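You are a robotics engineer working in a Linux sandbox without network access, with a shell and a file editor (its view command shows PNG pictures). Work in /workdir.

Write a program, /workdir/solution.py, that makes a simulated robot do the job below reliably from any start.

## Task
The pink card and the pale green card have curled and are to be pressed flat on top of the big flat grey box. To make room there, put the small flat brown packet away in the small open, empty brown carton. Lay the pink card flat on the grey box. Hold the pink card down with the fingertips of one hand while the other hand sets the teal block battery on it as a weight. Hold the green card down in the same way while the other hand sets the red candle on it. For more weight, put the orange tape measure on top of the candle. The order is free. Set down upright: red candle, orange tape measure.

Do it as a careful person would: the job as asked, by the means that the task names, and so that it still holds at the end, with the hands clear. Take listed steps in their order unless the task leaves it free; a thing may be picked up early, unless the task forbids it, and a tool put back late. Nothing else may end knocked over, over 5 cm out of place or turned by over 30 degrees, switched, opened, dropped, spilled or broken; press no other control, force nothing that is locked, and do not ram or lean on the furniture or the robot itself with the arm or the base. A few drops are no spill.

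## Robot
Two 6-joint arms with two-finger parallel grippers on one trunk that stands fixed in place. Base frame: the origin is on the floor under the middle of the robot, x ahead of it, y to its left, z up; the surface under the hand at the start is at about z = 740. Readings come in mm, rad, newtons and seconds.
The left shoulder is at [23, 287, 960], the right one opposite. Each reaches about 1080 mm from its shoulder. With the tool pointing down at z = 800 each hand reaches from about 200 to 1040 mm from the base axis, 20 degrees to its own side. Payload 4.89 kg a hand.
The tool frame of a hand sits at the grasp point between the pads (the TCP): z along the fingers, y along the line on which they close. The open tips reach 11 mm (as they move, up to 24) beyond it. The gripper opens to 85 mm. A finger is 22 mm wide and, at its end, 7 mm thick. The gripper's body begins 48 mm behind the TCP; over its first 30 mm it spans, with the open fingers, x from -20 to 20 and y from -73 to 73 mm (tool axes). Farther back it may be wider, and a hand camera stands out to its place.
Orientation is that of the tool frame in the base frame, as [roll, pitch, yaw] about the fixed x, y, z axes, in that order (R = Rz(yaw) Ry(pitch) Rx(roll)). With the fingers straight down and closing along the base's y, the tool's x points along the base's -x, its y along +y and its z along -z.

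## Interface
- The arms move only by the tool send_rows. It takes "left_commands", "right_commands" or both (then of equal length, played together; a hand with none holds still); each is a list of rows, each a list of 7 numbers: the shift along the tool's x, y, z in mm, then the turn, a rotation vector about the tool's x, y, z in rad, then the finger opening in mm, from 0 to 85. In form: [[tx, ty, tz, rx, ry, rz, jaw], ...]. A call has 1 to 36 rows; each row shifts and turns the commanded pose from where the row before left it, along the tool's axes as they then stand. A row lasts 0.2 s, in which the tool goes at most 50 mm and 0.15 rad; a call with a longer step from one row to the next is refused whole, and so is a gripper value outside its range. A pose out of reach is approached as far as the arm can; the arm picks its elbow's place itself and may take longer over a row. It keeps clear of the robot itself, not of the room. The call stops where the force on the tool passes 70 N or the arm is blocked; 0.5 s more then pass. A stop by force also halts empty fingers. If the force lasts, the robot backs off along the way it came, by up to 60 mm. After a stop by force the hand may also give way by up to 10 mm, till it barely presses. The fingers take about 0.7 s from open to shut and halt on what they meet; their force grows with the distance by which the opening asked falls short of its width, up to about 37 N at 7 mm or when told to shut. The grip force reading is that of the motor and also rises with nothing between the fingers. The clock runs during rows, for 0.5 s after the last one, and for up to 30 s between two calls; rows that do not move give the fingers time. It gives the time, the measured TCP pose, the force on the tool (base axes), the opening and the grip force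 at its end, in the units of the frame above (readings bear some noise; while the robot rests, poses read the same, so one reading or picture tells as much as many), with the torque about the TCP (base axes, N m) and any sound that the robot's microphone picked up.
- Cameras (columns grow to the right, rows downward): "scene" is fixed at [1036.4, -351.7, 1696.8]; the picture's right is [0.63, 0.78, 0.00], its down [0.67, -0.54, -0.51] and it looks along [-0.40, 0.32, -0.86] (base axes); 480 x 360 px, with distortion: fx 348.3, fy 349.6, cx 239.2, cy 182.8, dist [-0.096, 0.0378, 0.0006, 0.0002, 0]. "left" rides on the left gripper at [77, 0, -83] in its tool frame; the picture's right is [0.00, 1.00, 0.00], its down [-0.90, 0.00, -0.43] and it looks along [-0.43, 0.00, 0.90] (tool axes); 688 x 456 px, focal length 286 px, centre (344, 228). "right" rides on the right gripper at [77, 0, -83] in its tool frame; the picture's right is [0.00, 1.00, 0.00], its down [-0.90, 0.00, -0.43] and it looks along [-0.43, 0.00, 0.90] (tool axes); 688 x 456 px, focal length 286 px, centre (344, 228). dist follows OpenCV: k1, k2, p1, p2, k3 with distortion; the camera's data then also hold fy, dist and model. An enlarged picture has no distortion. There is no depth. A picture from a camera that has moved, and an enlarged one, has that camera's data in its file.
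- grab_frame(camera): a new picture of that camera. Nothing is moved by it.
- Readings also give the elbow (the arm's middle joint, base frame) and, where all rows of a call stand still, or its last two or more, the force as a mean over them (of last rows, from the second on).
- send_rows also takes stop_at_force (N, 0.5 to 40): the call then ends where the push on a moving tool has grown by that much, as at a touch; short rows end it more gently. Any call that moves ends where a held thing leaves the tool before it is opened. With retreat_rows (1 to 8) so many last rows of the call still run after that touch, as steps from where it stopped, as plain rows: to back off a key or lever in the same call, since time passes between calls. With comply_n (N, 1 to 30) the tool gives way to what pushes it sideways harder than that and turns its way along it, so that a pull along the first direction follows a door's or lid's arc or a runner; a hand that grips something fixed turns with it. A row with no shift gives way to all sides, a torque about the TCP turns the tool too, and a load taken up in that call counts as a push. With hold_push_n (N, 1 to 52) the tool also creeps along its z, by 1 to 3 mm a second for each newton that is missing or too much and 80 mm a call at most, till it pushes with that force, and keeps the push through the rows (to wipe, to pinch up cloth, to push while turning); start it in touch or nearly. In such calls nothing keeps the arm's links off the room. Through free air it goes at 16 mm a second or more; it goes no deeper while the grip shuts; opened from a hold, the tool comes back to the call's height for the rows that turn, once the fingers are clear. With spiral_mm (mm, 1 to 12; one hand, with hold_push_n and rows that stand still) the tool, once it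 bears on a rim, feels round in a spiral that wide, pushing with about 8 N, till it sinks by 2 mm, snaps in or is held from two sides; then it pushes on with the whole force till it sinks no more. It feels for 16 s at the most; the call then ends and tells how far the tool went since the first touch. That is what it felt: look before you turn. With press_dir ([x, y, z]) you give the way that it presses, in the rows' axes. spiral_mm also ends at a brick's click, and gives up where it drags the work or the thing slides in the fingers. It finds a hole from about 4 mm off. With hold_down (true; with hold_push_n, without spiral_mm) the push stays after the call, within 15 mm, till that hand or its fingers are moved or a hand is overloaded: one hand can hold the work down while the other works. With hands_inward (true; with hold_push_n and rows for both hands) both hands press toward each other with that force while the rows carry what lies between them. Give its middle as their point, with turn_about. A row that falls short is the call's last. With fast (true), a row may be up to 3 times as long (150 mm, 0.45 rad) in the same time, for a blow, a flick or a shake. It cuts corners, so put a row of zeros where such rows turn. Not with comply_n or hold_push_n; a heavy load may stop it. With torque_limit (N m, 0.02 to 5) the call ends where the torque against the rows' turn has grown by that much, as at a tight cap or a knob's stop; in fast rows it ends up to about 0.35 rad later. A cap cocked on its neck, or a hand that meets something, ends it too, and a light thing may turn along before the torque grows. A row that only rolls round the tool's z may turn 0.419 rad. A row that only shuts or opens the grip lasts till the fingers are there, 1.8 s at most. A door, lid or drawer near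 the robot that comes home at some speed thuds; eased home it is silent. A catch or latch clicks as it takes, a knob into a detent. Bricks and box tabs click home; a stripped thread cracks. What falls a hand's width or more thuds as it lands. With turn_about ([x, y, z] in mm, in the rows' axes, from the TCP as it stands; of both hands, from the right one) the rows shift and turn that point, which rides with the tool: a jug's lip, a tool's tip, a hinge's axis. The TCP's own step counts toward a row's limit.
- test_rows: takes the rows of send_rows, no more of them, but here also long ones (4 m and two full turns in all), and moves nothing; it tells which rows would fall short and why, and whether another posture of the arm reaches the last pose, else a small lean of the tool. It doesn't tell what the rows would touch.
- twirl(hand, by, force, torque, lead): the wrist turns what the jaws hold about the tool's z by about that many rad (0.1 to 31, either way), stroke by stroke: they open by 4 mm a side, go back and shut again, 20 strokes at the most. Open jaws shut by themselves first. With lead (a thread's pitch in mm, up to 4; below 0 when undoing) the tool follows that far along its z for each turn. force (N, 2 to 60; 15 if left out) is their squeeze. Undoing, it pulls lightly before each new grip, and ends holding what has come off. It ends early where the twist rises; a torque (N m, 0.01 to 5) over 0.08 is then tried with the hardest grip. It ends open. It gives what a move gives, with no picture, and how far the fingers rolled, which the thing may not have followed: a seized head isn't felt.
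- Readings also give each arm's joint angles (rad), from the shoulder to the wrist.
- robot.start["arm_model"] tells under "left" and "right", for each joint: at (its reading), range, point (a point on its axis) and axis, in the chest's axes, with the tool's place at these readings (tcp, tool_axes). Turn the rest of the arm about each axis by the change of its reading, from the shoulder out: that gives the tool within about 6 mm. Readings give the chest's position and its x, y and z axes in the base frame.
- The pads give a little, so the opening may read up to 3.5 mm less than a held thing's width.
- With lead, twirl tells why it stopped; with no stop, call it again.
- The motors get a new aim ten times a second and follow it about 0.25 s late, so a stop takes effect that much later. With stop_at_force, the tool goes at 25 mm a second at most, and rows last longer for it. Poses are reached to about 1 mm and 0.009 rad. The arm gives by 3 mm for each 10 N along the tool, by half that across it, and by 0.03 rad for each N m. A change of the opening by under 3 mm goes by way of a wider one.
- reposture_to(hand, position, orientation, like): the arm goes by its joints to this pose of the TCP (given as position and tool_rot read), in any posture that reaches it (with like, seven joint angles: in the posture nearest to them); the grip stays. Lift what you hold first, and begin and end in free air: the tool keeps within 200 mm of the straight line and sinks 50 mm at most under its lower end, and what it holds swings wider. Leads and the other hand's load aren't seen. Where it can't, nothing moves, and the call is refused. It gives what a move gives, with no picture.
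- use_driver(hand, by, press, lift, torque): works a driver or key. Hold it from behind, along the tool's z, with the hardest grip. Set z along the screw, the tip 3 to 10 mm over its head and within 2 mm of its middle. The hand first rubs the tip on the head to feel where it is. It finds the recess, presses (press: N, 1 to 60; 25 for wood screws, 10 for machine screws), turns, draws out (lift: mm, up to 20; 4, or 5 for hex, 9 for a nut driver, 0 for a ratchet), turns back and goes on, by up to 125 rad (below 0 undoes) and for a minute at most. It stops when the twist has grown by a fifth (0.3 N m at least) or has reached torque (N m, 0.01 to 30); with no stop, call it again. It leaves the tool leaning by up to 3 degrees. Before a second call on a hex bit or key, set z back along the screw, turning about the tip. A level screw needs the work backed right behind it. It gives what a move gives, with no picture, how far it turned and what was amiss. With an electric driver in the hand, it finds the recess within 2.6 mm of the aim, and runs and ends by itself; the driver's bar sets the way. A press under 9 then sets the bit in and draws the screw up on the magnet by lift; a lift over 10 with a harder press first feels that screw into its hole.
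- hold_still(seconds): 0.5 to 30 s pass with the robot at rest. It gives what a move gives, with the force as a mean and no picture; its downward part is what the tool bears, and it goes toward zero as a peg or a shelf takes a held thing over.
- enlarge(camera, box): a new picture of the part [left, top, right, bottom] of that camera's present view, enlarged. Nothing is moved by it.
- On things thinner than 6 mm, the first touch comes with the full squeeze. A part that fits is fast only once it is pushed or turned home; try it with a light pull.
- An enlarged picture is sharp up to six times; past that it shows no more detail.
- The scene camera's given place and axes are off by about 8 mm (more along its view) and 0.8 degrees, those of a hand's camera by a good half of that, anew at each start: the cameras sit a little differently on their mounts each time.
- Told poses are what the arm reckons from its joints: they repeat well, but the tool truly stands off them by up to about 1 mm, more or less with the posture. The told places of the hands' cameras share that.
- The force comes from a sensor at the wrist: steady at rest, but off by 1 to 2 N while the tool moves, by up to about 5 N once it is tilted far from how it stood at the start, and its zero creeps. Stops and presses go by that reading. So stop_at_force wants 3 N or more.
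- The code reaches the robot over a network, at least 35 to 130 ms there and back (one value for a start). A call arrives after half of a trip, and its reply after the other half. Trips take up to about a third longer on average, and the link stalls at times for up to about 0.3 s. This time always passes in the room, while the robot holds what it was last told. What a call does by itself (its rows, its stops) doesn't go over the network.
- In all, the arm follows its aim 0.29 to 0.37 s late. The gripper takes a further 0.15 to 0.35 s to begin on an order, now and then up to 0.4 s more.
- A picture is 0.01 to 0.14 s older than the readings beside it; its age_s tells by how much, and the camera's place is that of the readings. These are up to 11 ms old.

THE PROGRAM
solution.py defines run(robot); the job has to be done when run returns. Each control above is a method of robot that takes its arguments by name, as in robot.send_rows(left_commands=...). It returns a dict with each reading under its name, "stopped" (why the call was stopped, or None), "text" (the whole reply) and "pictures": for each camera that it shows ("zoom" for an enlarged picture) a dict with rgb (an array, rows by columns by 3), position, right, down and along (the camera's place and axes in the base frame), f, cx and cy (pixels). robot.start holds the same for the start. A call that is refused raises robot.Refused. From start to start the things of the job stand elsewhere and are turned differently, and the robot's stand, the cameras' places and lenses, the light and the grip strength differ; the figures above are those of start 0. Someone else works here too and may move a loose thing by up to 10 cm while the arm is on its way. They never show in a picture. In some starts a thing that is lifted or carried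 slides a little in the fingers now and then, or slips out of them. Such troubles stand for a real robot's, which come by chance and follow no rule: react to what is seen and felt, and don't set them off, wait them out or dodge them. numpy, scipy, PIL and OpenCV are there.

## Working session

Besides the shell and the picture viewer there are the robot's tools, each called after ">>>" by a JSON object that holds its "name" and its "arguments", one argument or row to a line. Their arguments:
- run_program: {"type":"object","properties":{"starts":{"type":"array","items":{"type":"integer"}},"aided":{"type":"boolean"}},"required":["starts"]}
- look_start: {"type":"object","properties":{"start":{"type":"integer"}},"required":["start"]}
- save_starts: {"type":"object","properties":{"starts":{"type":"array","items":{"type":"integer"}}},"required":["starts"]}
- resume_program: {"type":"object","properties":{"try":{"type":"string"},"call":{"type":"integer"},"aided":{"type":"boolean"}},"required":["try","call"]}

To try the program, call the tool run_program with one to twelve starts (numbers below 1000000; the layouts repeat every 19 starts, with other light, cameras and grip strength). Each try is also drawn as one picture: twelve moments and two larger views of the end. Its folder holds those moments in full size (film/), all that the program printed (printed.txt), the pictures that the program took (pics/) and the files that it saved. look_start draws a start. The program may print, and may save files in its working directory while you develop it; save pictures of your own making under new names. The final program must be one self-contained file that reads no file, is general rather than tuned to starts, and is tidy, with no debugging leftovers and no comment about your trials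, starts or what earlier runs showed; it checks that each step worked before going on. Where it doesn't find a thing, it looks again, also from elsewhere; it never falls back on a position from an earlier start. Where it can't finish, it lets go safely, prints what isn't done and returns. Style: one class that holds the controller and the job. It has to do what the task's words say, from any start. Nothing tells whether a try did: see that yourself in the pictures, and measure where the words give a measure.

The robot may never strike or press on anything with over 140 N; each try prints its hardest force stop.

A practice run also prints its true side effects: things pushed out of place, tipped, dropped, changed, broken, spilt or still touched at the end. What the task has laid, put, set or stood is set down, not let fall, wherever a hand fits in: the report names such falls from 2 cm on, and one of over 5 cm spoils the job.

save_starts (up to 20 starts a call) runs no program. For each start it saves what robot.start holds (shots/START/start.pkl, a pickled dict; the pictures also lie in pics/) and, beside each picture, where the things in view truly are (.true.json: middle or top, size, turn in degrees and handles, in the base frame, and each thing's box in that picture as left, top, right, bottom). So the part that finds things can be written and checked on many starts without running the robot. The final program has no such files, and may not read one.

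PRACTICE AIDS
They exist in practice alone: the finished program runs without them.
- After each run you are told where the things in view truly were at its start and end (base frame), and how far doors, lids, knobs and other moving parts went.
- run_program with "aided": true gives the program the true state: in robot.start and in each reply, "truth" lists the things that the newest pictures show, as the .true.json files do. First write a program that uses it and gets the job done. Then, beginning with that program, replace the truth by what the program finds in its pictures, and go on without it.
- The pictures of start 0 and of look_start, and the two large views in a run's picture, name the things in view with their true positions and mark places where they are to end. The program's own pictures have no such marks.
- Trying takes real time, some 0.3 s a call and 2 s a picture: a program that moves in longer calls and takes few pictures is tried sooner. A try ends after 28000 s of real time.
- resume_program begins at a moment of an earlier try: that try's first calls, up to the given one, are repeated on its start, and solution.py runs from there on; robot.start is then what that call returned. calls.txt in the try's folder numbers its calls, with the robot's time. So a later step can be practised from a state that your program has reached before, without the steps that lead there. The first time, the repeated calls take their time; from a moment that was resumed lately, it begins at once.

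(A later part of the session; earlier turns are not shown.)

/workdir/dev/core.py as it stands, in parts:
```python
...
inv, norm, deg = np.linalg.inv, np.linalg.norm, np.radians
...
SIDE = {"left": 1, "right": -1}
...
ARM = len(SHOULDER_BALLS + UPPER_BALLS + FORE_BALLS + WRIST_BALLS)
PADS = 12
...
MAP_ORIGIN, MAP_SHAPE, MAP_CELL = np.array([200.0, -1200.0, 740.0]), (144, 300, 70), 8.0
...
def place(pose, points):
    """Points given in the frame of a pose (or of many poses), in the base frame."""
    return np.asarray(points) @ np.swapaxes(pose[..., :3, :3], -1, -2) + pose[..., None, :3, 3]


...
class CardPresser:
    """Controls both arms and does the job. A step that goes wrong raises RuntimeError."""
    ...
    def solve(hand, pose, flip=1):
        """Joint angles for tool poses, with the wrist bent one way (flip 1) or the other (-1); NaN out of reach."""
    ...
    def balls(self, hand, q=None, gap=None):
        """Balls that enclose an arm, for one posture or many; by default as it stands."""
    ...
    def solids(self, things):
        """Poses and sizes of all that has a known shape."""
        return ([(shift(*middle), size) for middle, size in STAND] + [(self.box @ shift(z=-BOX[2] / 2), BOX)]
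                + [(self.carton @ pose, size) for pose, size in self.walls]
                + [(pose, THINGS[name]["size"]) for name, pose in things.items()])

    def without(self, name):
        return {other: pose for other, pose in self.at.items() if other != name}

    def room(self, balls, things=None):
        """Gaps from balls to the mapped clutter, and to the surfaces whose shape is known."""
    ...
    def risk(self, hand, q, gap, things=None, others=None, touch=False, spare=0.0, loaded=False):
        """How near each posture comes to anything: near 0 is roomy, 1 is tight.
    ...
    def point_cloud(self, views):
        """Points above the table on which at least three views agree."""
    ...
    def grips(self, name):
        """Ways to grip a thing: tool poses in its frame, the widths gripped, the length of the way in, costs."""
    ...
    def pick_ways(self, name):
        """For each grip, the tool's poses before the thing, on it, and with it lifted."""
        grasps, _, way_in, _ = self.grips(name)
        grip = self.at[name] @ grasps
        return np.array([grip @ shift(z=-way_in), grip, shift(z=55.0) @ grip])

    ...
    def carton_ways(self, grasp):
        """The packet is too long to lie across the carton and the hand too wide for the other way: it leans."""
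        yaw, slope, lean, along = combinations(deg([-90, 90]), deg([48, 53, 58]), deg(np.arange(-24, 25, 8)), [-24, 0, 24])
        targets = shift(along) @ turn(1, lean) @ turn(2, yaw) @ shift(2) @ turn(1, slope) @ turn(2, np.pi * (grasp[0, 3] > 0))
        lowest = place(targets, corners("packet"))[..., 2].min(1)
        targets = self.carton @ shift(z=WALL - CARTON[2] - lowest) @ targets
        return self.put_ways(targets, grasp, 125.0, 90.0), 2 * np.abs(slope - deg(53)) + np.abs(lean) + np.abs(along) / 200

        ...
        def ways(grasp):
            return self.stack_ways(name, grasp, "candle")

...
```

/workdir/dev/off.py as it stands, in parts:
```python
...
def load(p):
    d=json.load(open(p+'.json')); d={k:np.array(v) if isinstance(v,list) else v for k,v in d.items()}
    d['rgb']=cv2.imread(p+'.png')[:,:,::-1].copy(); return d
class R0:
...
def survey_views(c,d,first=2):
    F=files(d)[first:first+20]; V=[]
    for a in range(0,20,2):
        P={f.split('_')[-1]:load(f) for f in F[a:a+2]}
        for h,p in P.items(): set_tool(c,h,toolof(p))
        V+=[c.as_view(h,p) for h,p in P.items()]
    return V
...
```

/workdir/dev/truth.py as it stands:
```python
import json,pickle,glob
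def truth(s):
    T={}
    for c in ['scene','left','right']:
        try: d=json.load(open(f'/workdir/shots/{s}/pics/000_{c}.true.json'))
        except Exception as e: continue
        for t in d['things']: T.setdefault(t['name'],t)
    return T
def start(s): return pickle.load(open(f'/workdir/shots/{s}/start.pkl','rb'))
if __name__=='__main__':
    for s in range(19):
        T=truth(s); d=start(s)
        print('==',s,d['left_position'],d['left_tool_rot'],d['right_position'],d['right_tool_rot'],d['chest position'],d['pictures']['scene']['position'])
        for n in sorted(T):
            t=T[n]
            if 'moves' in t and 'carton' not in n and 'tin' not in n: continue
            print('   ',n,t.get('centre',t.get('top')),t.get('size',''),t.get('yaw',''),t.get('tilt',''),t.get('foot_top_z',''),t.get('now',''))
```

View /workdir/runs/005_start9/film.png

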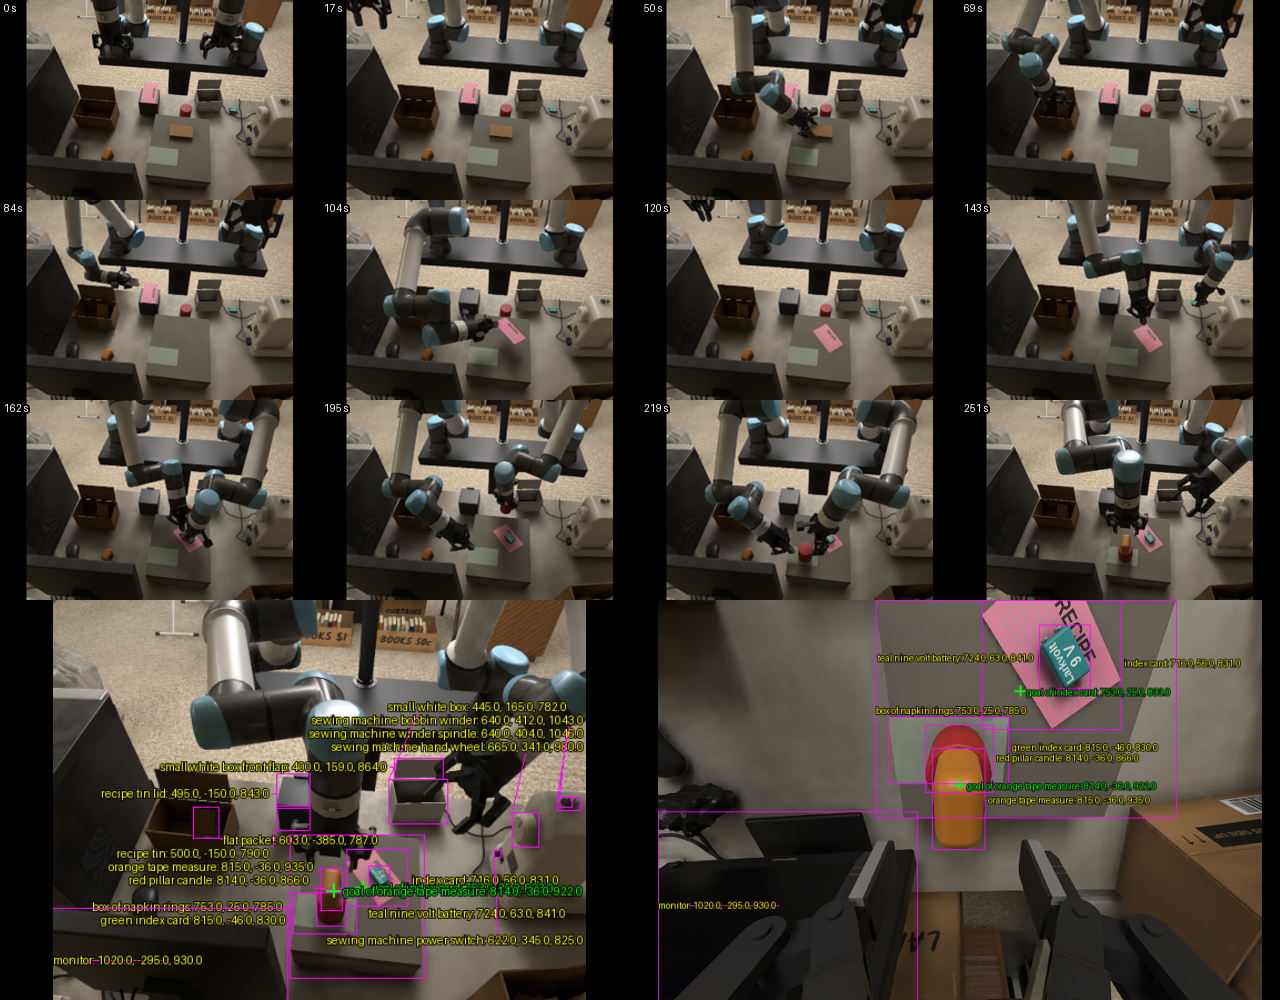

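```bash
cd /workdir/dev && cat > st.py <<'EOF'
from off import *
def restore(d,n=None):
    s=int(d.split('start')[-1]); c=CardPresser(R0(s))
    f=sorted(glob.glob(d+'/state*.pkl'))[0]; D=pickle.load(open(f,'rb')); H=D.pop('heights'); c.__dict__.update(D)
    c.clutter=MAP_CELL*ndimage.distance_transform_edt(np.arange(MAP_SHAPE[2])>=H[...,None]); c.H=H
    return c
def why(c,hand,pose,gap,things=None,touch=False):
    out=[]
    for f in (1,-1):
        q=c.solve(hand,pose,f)
        if not np.isfinite(q).all(): out.append('unreach'); continue
        low,high=c.limits[hand].T
        b=c.balls(hand,q,gap); m=b[7:-PADS if touch else None]; cl,kn=c.room(m,things)
        size=np.clip(m[:,3],4,45); t1=(size/8-cl)/(6+size/3); t2=(np.minimum(.75*size-4.5,10)-kn)/(.6+size/4)
        out.append('q%s slack %.2f risk %.2f clutter#%d %.0f@%s known#%d %.0f@%s'%(q,np.minimum(q-low,high-q).min(),c.risk(hand,q[None],gap,things,touch=touch)[0],t1.argmax()+7-ARM,cl[t1.argmax()],m[t1.argmax()].round(),t2.argmax()+7-ARM,kn[t2.argmax()],m[t2.argmax()].round()))
    return out
def explain(c,hand,ways,gap,things,top=3,touch=False):
    for f in (1,-1):
        q=c.solve(hand,ways,f); low,high=c.limits[hand].T
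        ok=np.flatnonzero(np.isfinite(q).all((0,2))&(np.minimum(q-low,high-q).min((0,2))>0.05))
        if not len(ok): print(hand,f,'none in reach'); continue
        r=np.array([c.risk(hand,s[ok],gap,things,touch=touch) for s in q])
        for j in np.argsort(r.max(0))[:top]:
            i=ok[j]; k=r[:,j].argmax(); z=ways[k,i][:3,2]
            print(hand,f,i,'t%.0f y%.0f'%(np.degrees(np.arccos(min(1,-z[2]))),np.degrees(np.arctan2(z[1],z[0]))),'cu' if ways[k,i][2,0]>0 else '  ','step',k,why(c,hand,ways[k,i],gap,things,touch)[f<0])
def drawmap(c,f):
    im=cv2.applyColorMap(np.clip(c.H.astype(int)*5,0,255).astype(np.uint8),cv2.COLORMAP_TURBO); im=cv2.resize(im,None,fx=4,fy=4,interpolation=cv2.INTER_NEAREST)
    for p,z in c.solids(c.at):
        P=place(p,np.array(list(product((-.5,.5),repeat=3)))*z)[:,:2]; P=((P-MAP_ORIGIN[:2])/2+2)[:,::-1]
        cv2.polylines(im,[cv2.convexHull(P.astype(np.int32))],True,(255,255,255),1)
    cv2.imwrite(f,im[::-1,::-1])
EOF
cat > t4.py <<'EOF'
from st import *
c=restore('/workdir/runs/005_start1'); drawmap(c,'a.png')
print([(p[:3,3],z) for p,z in c.walls])
n='packet'
for h in SIDE: explain(c,h,c.pick_ways(n),85,c.without(n))
G=c.grips(n)[0]
for i in (3,4,5,6): print(i); explain(c,'right',c.carton_ways(G[i])[0],85,c.without(n),2)
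EOF
python3 t4.py
```

```text
[(array([-98.,   0., -50.]), array([  4., 110., 100.])), (array([ 98.,   0., -50.]), array([  4., 110., 100.])), (array([  0.  , -53.  , -20.98]), array([200.  ,   4.  , 158.04])), (array([  0.  , -63.  ,  29.02]), (np.float64(200.0), np.float64(20.0), np.float64(58.04286629629441))), (array([ 0.  , 53.  , -0.83]), array([200.  ,   4.  , 198.34])), (array([ 0.  , 63.  , 49.17]), (np.float64(200.0), np.float64(20.0), np.float64(98.33767980089826)))]
left 1 9 t30 y3 cu step 1 q[ 0.7   0.67  1.65  2.72  1.92 -2.47] slack 0.59 risk 0.02 clutter#3 84@[528. -93. 959.  44.] known#3 91@[528. -93. 959.  44.]
left 1 8 t40 y3 cu step 1 q[ 0.74  0.71  1.71  2.95  2.04 -2.49] slack 0.57 risk 0.06 clutter#3 64@[509. -94. 946.  44.] known#3 71@[509. -94. 946.  44.]
left 1 7 t50 y3 cu step 1 q[ 0.77  0.78  1.74  3.19  2.17 -2.54] slack 0.52 risk 0.18 clutter#3 43@[493. -95. 931.  44.] known#3 49@[493. -95. 931.  44.]
left -1 9 t30 y3 cu step 1 q[ 0.7   0.99  0.82 -0.93 -1.92  0.68] slack 0.22 risk 0.02 clutter#3 84@[528. -93. 959.  44.] known#3 91@[528. -93. 959.  44.]
left -1 8 t40 y3 cu step 1 q[ 0.74  0.92  0.98 -0.71 -2.04  0.65] slack 0.45 risk 0.06 clutter#3 64@[509. -94. 946.  44.] known#3 71@[509. -94. 946.  44.]
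left -1 7 t50 y3 cu step 1 q[ 0.77  0.87  1.12 -0.47 -2.17  0.6 ] slack 0.68 risk 0.17 clutter#3 43@[493. -95. 931.  44.] known#3 49@[493. -95. 931.  44.]
right 1 9 t30 y3 cu step 1 q[ 0.41  0.47  2.07  3.03  1.75 -2.82] slack 0.23 risk 0.05 clutter#3 84@[528. -93. 959.  44.] known#-5 45@[ 444. -265. 1017.   46.]
right 1 3 t30 y3    step 1 q[0.41 0.47 2.07 3.03 1.75 0.32] slack 0.79 risk 0.24 clutter#7 22@[470. -96. 895.  23.] known#7 29@[470. -96. 895.  23.]
right 1 8 t40 y3 cu step 1 q[ 0.44  0.53  2.14  3.33  1.82 -2.84] slack 0.22 risk 0.52 clutter#-2 54@[ 346. -138.  967.   46.] known#-5 18@[ 421. -264.  979.   46.]
right -1 9 t30 y3 cu step 1 q[ 0.41  0.63  1.46 -0.56 -1.75  0.32] slack 0.59 risk 0.02 clutter#3 84@[528. -93. 959.  44.] known#3 91@[528. -93. 959.  44.]
right -1 8 t40 y3 cu step 1 q[ 0.44  0.56  1.6  -0.32 -1.82  0.31] slack 0.83 risk 0.06 clutter#3 64@[509. -94. 946.  44.] known#3 71@[509. -94. 946.  44.]
right -1 7 t50 y3 cu step 1 q[ 0.47  0.52  1.73 -0.06 -1.89  0.28] slack 1.08 risk 0.17 clutter#3 43@[493. -95. 931.  44.] known#3 49@[493. -95. 931.  44.]
3
right 1 57 t32 y-153 cu step 2 q[-0.15  0.4   1.92  1.85  1.89 -0.  ] slack 0.95 risk 12.31 clutter#-5 24@[ 507. -498. 1087.   46.] known#5 -6@[ 539. -390.  896.   24.]
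right 1 58 t32 y-153 cu step 2 q[-0.1   0.4   1.9   1.83  1.87  0.04] slack 0.96 risk 12.32 clutter#-5 43@[ 513. -479. 1088.   46.] known#5 -6@[ 539. -366.  896.   24.]
right -1 77 t20 y-23 cu step 2 q[-0.17  0.4   1.9  -0.51 -1.65 -0.21] slack 0.65 risk 13.49 clutter#-5 11@[ 509. -511. 1090.   46.] known#3 -20@[ 479. -367.  942.   44.]
right -1 76 t20 y-23 cu step 2 q[-0.24  0.39  1.91 -0.5  -1.63 -0.27] slack 0.65 risk 13.54 clutter#-5 -17@[ 498. -539. 1090.   46.] known#3 -20@[ 479. -391.  942.   44.]
4
right 1 76 t15 y-31 cu step 2 q[-0.22  0.21  2.41  2.86  1.65  2.89] slack 0.16 risk 5.22 clutter#-5 39@[ 335. -495. 1038.   46.] known#3 -9@[ 489. -391.  945.   44.]
right 1 75 t15 y-31 cu step 2 q[-0.28  0.2   2.41  2.87  1.64  2.83] slack 0.22 risk 5.22 clutter#-5 27@[ 328. -511. 1037.   46.] known#3 -9@[ 489. -415.  945.   44.]
right -1 77 t15 y-31 cu step 2 q[-0.16  0.45  1.83 -0.61 -1.67 -0.19] slack 0.54 risk 5.23 clutter#-5 12@[ 534. -510. 1087.   46.] known#3 -9@[ 489. -367.  945.   44.]
right -1 78 t21 y-50 cu step 2 q[-0.19  0.45  1.84 -0.57 -1.79 -0.25] slack 0.58 risk 5.39 clutter#-5 -0@[ 528. -522. 1086.   46.] known#3 -9@[ 489. -394.  943.   44.]
5
right 1 76 t11 y-45 cu step 2 q[-0.21  0.21  2.34  2.72  1.68  2.91] slack 0.14 risk 2.02 clutter#-5 34@[ 356. -496. 1050.   46.] known#3 2@[ 500. -390.  947.   44.]
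right 1 77 t11 y-45 cu step 2 q[-0.15  0.21  2.34  2.71  1.69  2.97] slack 0.08 risk 2.02 clutter#-5 48@[ 363. -479. 1051.   46.] known#3 2@[ 500. -366.  947.   44.]
right -1 77 t11 y-45 cu step 2 q[-0.15  0.5   1.76 -0.72 -1.69 -0.17] slack 0.43 risk 2.05 clutter#-5 13@[ 559. -509. 1083.   46.] known#3 2@[ 500. -366.  947.   44.]
right -1 78 t18 y-63 cu step 2 q[-0.18  0.5   1.77 -0.68 -1.82 -0.22] slack 0.47 risk 2.23 clutter#-5 1@[ 554. -521. 1081.   46.] known#3 2@[ 500. -393.  946.   44.]
6
right 1 97 t9 y-69 cu step 2 q[-0.2   0.2   2.28  2.57  1.7   2.93] slack 0.12 risk 1.04 clutter#-5 28@[ 376. -496. 1065.   46.] known#3 11@[ 509. -390.  952.   44.]
right 1 96 t9 y-69 cu step 2 q[-0.26  0.2   2.29  2.58  1.69  2.88] slack 0.18 risk 1.12 clutter#-5 14@[ 369. -513. 1064.   46.] known#3 11@[ 509. -414.  952.   44.]
right -1 100 t16 y-79 cu step 2 q[-0.11  0.56  1.69 -0.81 -1.84 -0.13] slack 0.34 risk 1.20 clutter#-5 31@[ 585. -491. 1076.   46.] known#3 11@[ 509. -368.  950.   44.]
right -1 99 t16 y-79 cu step 2 q[-0.17  0.55  1.7  -0.79 -1.84 -0.19] slack 0.36 risk 1.44 clutter#-5 3@[ 576. -519. 1077.   46.] known#3 11@[ 509. -392.  950.   44.]
```

View /workdir/dev/a.png

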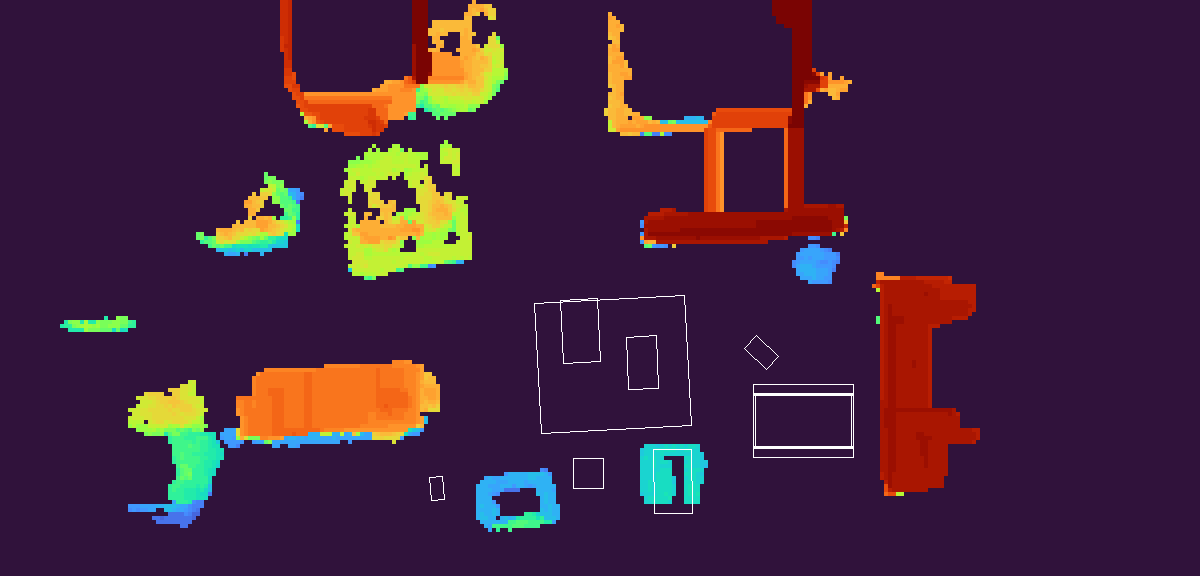

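```bash
cd /workdir/dev && cat > t4.py <<'EOF'
from st import *
import matplotlib; matplotlib.use('Agg'); import matplotlib.pyplot as plt
fig,ax=plt.subplots(3,3,figsize=(14,10))
for k,s in enumerate((1,0,9)):
    d=f'/workdir/runs/005_start{s}'
    c=restore(d); V=survey_views(c,d); P=c.point_cloud(V); pickle.dump(P,open(f'C{s}.pkl','wb'))
    L=place(inv(c.carton),P); L=L[(np.abs(L[:,0])<130)&(np.abs(L[:,1])<110)]
    ax[k,0].plot(L[:,1],L[:,2],',') ; ax[k,1].plot(L[:,0],L[:,2],','); ax[k,2].scatter(L[:,0],L[:,1],c=L[:,2],s=1); ax[k,0].set_title(str(c.carton[:2,0]))
    if s==1:
        v=min(V,key=lambda v:norm(v['pose'][:2,3]-c.carton[:2,3]-(0,120))); cv2.imwrite('b.png',v['rgb'][:,:,::-1])
plt.tight_layout(); plt.savefig('a.png',dpi=80)
EOF
python3 t4.py
```

```text
Traceback (most recent call last):
  File "/workdir/dev/t4.py", line 2, in <module>
    import matplotlib; matplotlib.use('Agg'); import matplotlib.pyplot as plt
    ^^^^^^^^^^^^^^^^^
ModuleNotFoundError: No module named 'matplotlib'
```

View /workdir/dev/a.png

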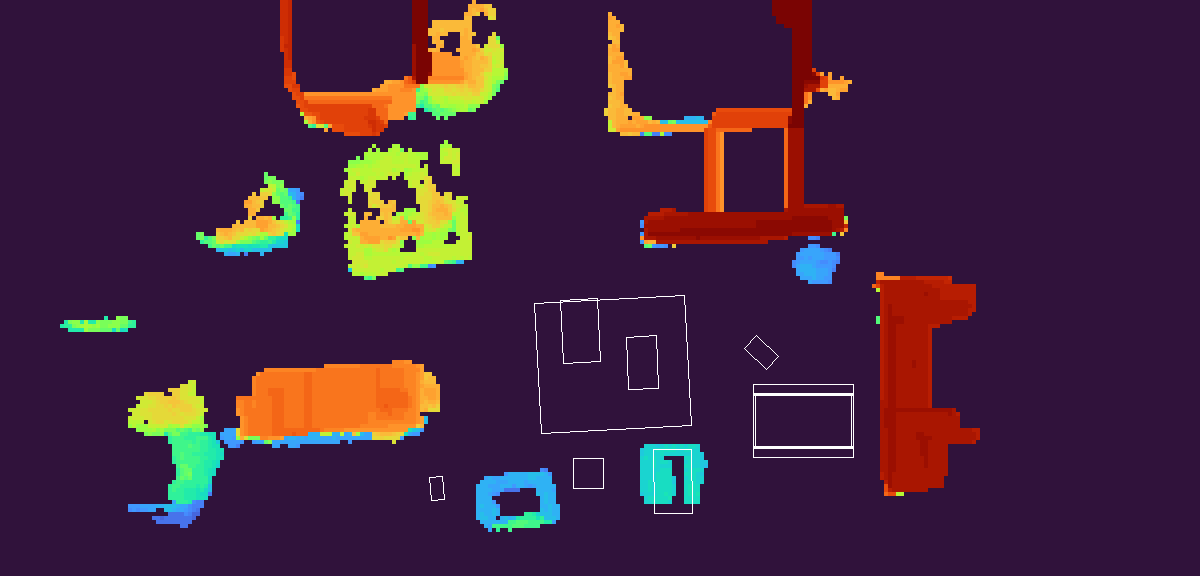

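View /workdir/dev/b.png

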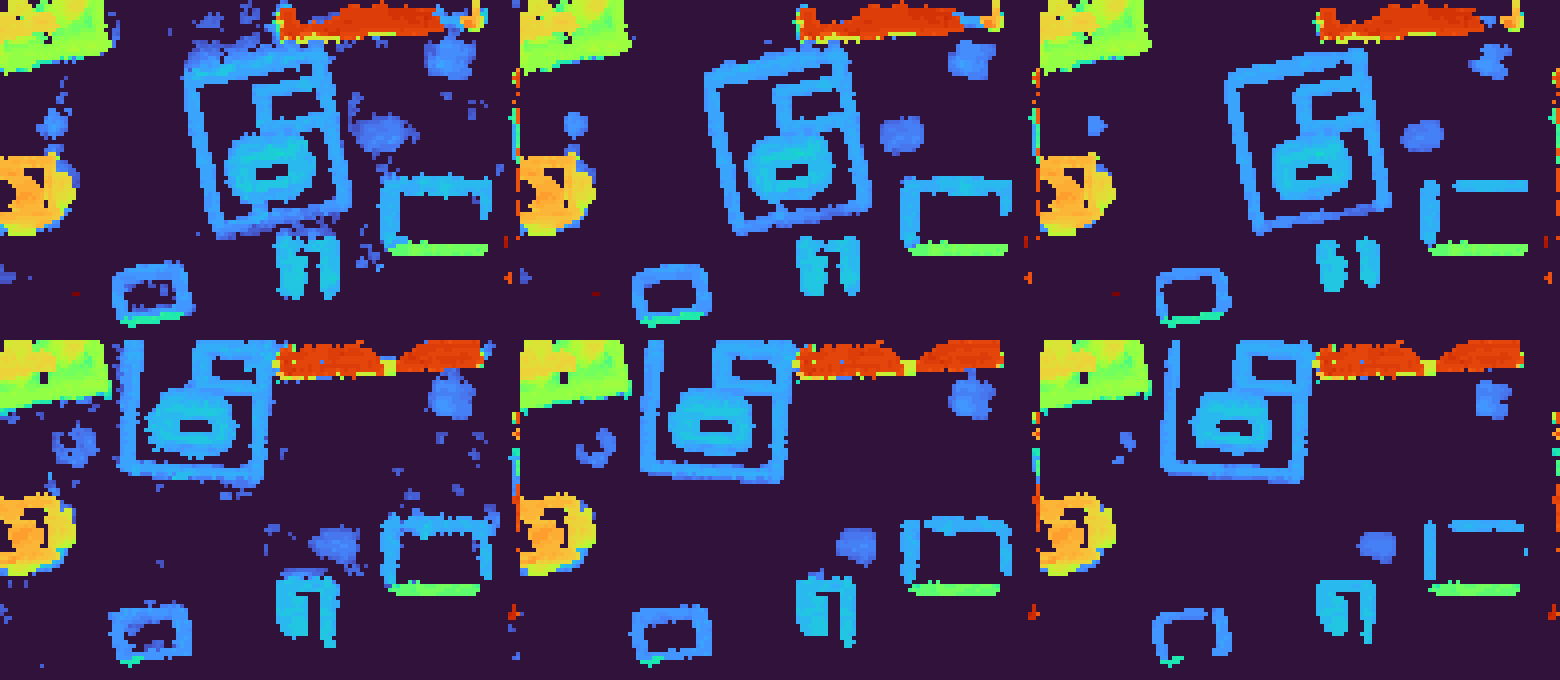

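```bash
cd /workdir/dev && cat > t4.py <<'EOF'
from st import *
im=np.full((900,1500,3),255,np.uint8)
for k,s in enumerate((1,0,9)):
    d=f'/workdir/runs/005_start{s}'
    c=restore(d); V=survey_views(c,d); P=c.point_cloud(V); pickle.dump(P,open(f'C{s}.pkl','wb'))
    L=place(inv(c.carton),P); L=L[(np.abs(L[:,0])<130)&(np.abs(L[:,1])<110)&(L[:,2]<140)]
    for j,(a,b) in enumerate(((1,2),(0,2),(0,1))):
        u=(250+500*j+L[:,a]*1.3).astype(int); v=(170+300*k-L[:,b]*1.1).astype(int); im[v,u]=0
        cv2.circle(im,(250+500*j,170+300*k),3,(0,0,255),-1)
    for side in (-1,1):
        o=L[(np.abs(L[:,1]-63*side)<20)&(L[:,2]>30)&(np.abs(L[:,0])<75)&(L[:,2]<130)]; print(s,side,len(o),np.histogram(o[:,2],np.arange(30,131,10))[0])
    if s==1:
        v=min(V,key=lambda v:norm(v['pose'][:2,3]-c.carton[:2,3]-(0,120))); cv2.imwrite('b.png',v['rgb'][:,:,::-1])
cv2.imwrite('a.png',im)
EOF
python3 t4.py
```

```text
1 -1 5 [5 0 0 0 0 0 0 0 0 0]
1 1 1269 [  0   0   0   0   6 330 932   1   0   0]
0 -1 0 [0 0 0 0 0 0 0 0 0 0]
0 1 1495 [   0    0    0    0   12  378 1091   14    0    0]
9 -1 0 [0 0 0 0 0 0 0 0 0 0]
9 1 1182 [  0   0   0   1   5 250 883  43   0   0]
```

View /workdir/dev/a.png

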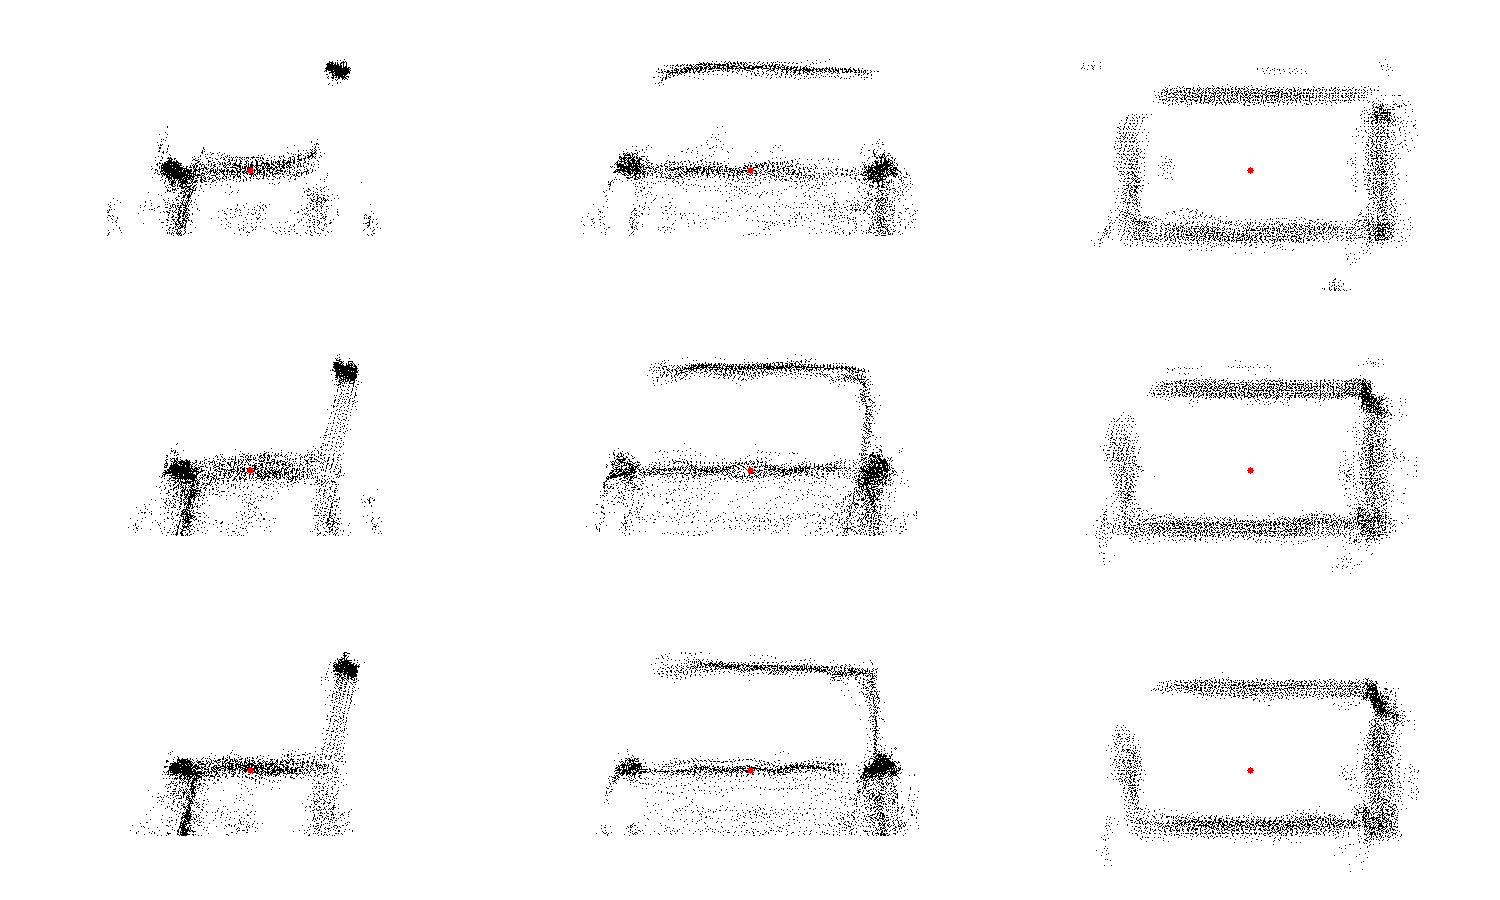

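View /workdir/dev/b.png

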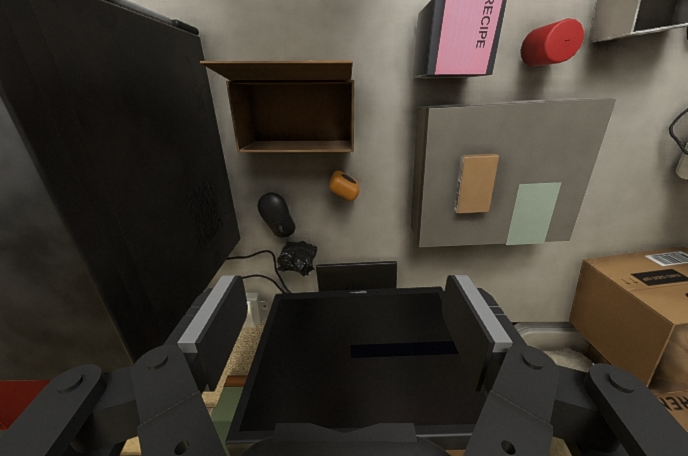

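```bash
cd /workdir && cut -c1-230 runs/005_start0/log.txt | sed -n 4,60p; ls runs/005_start0/pics | grep png | tr '\n' ' '; ls runs/005_start9/pics | grep png | tr '\n' ' '; cat runs/005_start0/calls.txt | sed -n 30,60p
```

```text
  21.3 #33  stow_packet
  21.3 #33   take packet .
  46.5 #34    =travel right <[715.2, 37.8, 896.2] y-3 z[0.5, -0.03, -0.87]> gap 85.0 F[0.5, -0.2, 0.5] q[ 0.53  0.72  1.44  2.6   1.85 -2.62]
  46.5 #36    =track packet True <[787.2, 39.5, 839.0] y-4 z[0.0, 0.0, 1.0]> TRUE [798.0, 45.0, 839.0] y176.0 t0 [0.73,0.95]
  51.9 #39    =set_jaw 45.00 right <[753.4, 42.1, 854.7] y-4 z[0.5, -0.04, -0.87]> gap 45.2 F[0.3, -0.1, -0.1]
  53.4 #40    =set_jaw 85.00 right <[753.4, 42.1, 854.7] y-4 z[0.5, -0.04, -0.87]> gap 85.0 F[0.5, -0.2, 0.0]
  54.5 #41    !! take RuntimeError('the packet was not gripped (the fingers closed on something else)') 
  54.5 #41  stow_packet
  54.5 #41   take packet .
  55.6 #42    =travel right <[728.9, 44.1, 896.4] y-4 z[0.49, -0.04, -0.87]> gap 85.0 F[0.6, -0.7, 0.0] q[ 0.53  0.75  1.38  2.57  1.85 -2.61]
  55.6 #44    =track packet True <[856.0, 77.6, 839.0] y-2 z[0.0, 0.0, 1.0]> TRUE [854.0, 77.0, 839.0] y178.0 t0 [0.97,0.81]
  57.0 #45    =travel right <[796.7, 79.4, 896.4] y-1 z[0.5, -0.02, -0.87]> gap 85.0 F[0.7, -0.2, 0.0] q[ 0.52  0.91  1.08  2.44  1.83 -2.67]
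  57.0 #47    =track packet True <[853.0, 76.9, 839.0] y-4 z[0.0, 0.0, 1.0]> TRUE [854.0, 77.0, 839.0] y178.0 t0 [0.94]
  62.2 #50    =set_jaw 45.00 right <[818.0, 79.2, 854.5] y-4 z[0.5, -0.04, -0.87]> gap 60.8 F[-0.3, -0.1, 1.7]
  63.9 #51   carry right . .
  67.9 #52    =travel right <[608.3, -418.9, 961.0] y-12 z[-0.47, -0.37, -0.8]> gap 60.8 F[-0.5, 0.7, -1.5] q[-0.07  0.48  1.43  1.41  1.98 -3.  ]
  67.9 #53    =refit <[610.0, -414.0, 840.0] y90 z[0.0, 0.0, 1.0]>
  67.9 #53    =check_grasp <[613.6, -434.3, 926.3] y-33 z[0.85, 0.22, 0.48]> TRUE [615.0, -434.0, 925.0] y149.0 t61 []
  74.5 #56      stop: stopped in row 11 (right hand): the force on the tool changed by as much as was asked; the commanded pose now lies on the row's line, as far along as the tool got | []
  77.2 #56   =touch_down 1.06 right <[606.9, -422.7, 837.0] y-12 z[-0.47, -0.37, -0.8]> gap 60.8 F[-1.2, 0.0, -0.1]
  78.7 #57   =set_jaw 85.00 right <[606.9, -422.7, 837.2] y-12 z[-0.46, -0.36, -0.81]> gap 85.0 F[-0.9, 0.5, -0.7]
  81.0 #59  lay_card
  81.0 #59   find pink card
  83.7 #60     =travel right <[441.0, -125.0, 1001.9] y-30 z[0.0, 0.0, -1.0]> gap 85.0 F[0.4, 0.1, 0.3] q[ 0.38 -0.01  1.95  1.94  1.57 -2.24]
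  83.7 #60    =watch right
  83.7 #61    =track pink card True <[484.4, -149.4, 858.7] y-0 z[0.04, -0.02, 1.0]> TRUE [485.0, -150.0, 852.0] y0.0 t7 [0.98]
  84.7 #62    =travel right <[441.6, -124.8, 975.4] y-30 z[-0.0, -0.0, -1.0]> gap 85.0 F[0.1, 0.3, 0.3] q[ 0.38  0.02  1.99  2.    1.57 -2.24]
  84.7 #62   =watch right
  91.0 #64    =travel right <[480.9, -147.4, 986.0] y150 z[0.37, -0.21, -0.9]> gap 85.0 F[0.0, -0.3, 0.0] q[0.48 0.03 2.09 2.37 1.94 0.95]
  91.0 #64   =watch right
  91.0 #65   =track pink card True <[484.7, -149.4, 856.3] y0 z[0.07, 0.02, 1.0]> TRUE [485.0, -150.0, 852.0] y0.0 t7 [0.97,0.97]
  91.0 #65   take pink card . .
  98.1 #66    =travel right <[421.6, -239.2, 862.6] y170 z[0.17, 0.99, -0.01]> gap 24.3 F[-1.9, -3.5, -2.3] q[-0.6   0.46  2.4   1.31  0.43 -1.48]
 102.9 #67     =travel left <[543.7, -115.4, 995.2] y30 z[-0.61, -0.35, -0.71]> gap 85.0 F[0.8, -1.1, -0.1] q[ 0.45  0.75  0.96  1.2   0.95 -2.34]
 102.9 #67    =watch left
 102.9 #68    =track pink card True <[485.5, -149.5, 852.4] y1 z[0.1, 0.01, 1.0]> TRUE [485.0, -150.0, 852.0] y0.0 t7 [0.95,0.96,0.97]
 107.7 #71    =set_jaw -15.00 right <[430.0, -201.0, 859.9] y171 z[0.16, 0.99, -0.01]> gap 2.3 F[-2.0, -4.1, -2.5]
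 109.4 #74   carry right . .
 109.4 #74     make_way left A
 118.0 #76    =travel right <[729.4, -17.6, 922.6] y-178 z[-0.04, 0.91, -0.41]> gap 2.3 F[-1.8, -2.6, -1.3] q[0.07 0.75 1.52 2.33 0.42 0.07]
 123.3 #79   =set_jaw 20.00 right <[729.2, -18.4, 878.3] y-178 z[-0.04, 0.91, -0.4]> gap 20.1 F[-1.5, -2.4, -1.4]
 129.0 #82   find pink card
 129.0 #82      make_way right [[ 0.37  0.74  0.98  1.71  1.57 -2.24]]
 137.1 #84     =travel left <[729.0, 11.1, 977.1] y30 z[0.0, 0.0, -1.0]> gap 85.0 F[0.4, -0.3, 0.1] q[ 0.38  0.73  0.98  1.72  1.57 -2.24]
 137.1 #84    =watch left
 137.1 #85    =track pink card True <[769.7, 42.8, 830.5] y4 z[0.0, 0.0, 1.0]> TRUE [770.0, 41.0, 831.0] y4.0 t0 [0.96]
 137.1 #85  weight_card battery
 137.1 #85   take battery .
 141.6 #86    =travel left <[455.0, 320.4, 815.5] y37 z[-0.11, -0.08, -0.99]> gap 51.3 F[0.1, -0.3, -0.1] q[-0.13  0.17  2.32  2.37  1.5  -2.62]
 141.6 #88    =track battery True <[451.3, 316.3, 748.5] y35 z[0.0, 0.0, 1.0]> TRUE [450.0, 314.0, 748.0] y35.0 t0 [0.88]
 146.9 #91    =set_jaw 11.00 left <[452.9, 317.1, 767.1] y35 z[-0.1, -0.08, -0.99]> gap 25.8 F[-0.2, -0.2, 0.3]
 148.6 #92   find pink card
 152.9 #93     =travel right <[769.7, -7.5, 976.5] y90 z[-0.0, -0.0, -1.0]> gap 85.0 F[-0.2, -0.2, 0.2] q[0.36 0.85 0.78 1.62 1.57 1.93]
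 152.9 #93    =watch right
 152.9 #94    =track pink card True <[770.0, 42.6, 830.5] y5 z[0.0, 0.0, 1.0]> TRUE [770.0, 41.0, 831.0] y4.0 t0 [0.94]
 157.7 #95   =travel right <[720.4, 37.7, 907.6] y-146 z[0.41, 0.28, -0.87]> gap 0.0 F[0.7, -0.3, 0.2] q[ 0.41  0.67  1.52  2.7   1.48 -0.16]
 157.7 #97   =track pink card True <[770.7, 39.7, 830.5] y4 z[0.0, 0.0, 1.0]> TRUE [770.0, 41.0, 831.0] y4.0 t0 [0.95]
000_left.png 000_right.png 000_scene.png 002_left.png 003_right.png 005_left.png 006_right.png 009_left.png 010_right.png 012_left.png 013_right.png 015_left.png 016_right.png 019_left.png 020_right.png 022_left.png 023_right.png 025_left.png 026_right.png 029_left.png 030_right.png 032_left.png 033_right.png 035_left.png 036_right.png 039_left.png 040_right.png 048_left.png 049_right.png 052_left.png 053_right.png 061_right.png 069_right.png 071_right.png 073_right.png 076_right.png 080_left.png 087_left.png 088_right.png 102_left.png 105_left.png 106_right.png 113_right.png 115_left.png 116_right.png 124_left.png 125_right.png 127_left.png 128_right.png 130_left.png 131_right.png 136_right.png 000_left.png 000_right.png 000_scene.png 002_left.png 003_right.png 005_left.png 006_right.png 008_left.png 009_right.png 012_left.png 013_right.png 015_left.png 016_right.png 019_left.png 020_right.png 022_left.png 023_right.png 025_left.png 026_right.png 029_left.png 030_right.png 032_left.png 033_right.png 035_left.png 036_right.png 039_left.png 040_right.png 048_right.png 056_right.png 058_right.png 060_right.png 063_right.png 067_left.png 074_left.png 075_right.png 089_left.png 092_left.png 093_right.png 100_right.png 103_left.png 104_right.png 111_left.png 112_right.png 120_left.png 121_right.png 125_left.png 126_right.png 133_right.png 136_left.png 137_right.png 144_left.png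 145_right.png 153_left.png 154_right.png 156_left.png 157_right.png 166_left.png 167_right.png 174_left.png 175_right.png 30 19.6 s grab_frame
31 21.3 s send_rows
32 21.4 s grab_frame
33 21.4 s grab_frame
34 46.5 s send_rows
35 46.5 s grab_frame
36 46.5 s grab_frame
37 47.7 s send_rows
38 50.4 s send_rows
39 51.9 s send_rows
40 53.4 s send_rows
41 54.5 s send_rows
42 55.6 s send_rows
43 55.6 s grab_frame
44 55.7 s grab_frame
45 57.0 s send_rows
46 57.0 s grab_frame
47 57.1 s grab_frame
48 58.0 s send_rows
49 60.7 s send_rows
50 62.2 s send_rows
51 63.9 s send_rows
52 67.9 s send_rows
53 67.9 s grab_frame
54 69.0 s send_rows
55 74.5 s send_rows
56 77.2 s send_rows
57 78.7 s send_rows
58 81.0 s send_rows
59 81.0 s grab_frame
60 83.7 s send_rows
```

```bash
cd /workdir && cat > dev/sheet.py <<'EOF'
import sys,cv2,numpy as np
out=sys.argv[1]; cols=int(sys.argv[2]); I=[]
for f in sys.argv[3:]:
    im=cv2.resize(cv2.imread(f),(516,342),interpolation=cv2.INTER_AREA); cv2.putText(im,f.replace('runs/','').replace('/pics',''),(4,14),0,.45,(0,255,255),1); I.append(im)
while len(I)%cols: I.append(np.zeros_like(I[0]))
cv2.imwrite(out,np.vstack([np.hstack(I[i:i+cols]) for i in range(0,len(I),cols)]))
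EOF
A=runs/005_start0/pics; B=runs/005_start9/pics; python3 dev/sheet.py dev/a.png 3 $A/061_right.png $A/069_right.png $B/048_right.png $B/056_right.png $B/075_right.png $B/111_left.png $B/112_right.png $B/144_left.png $B/145_right.png $B/166_left.png $B/167_right.png $B/175_right.png
```

```text
(no output)
```

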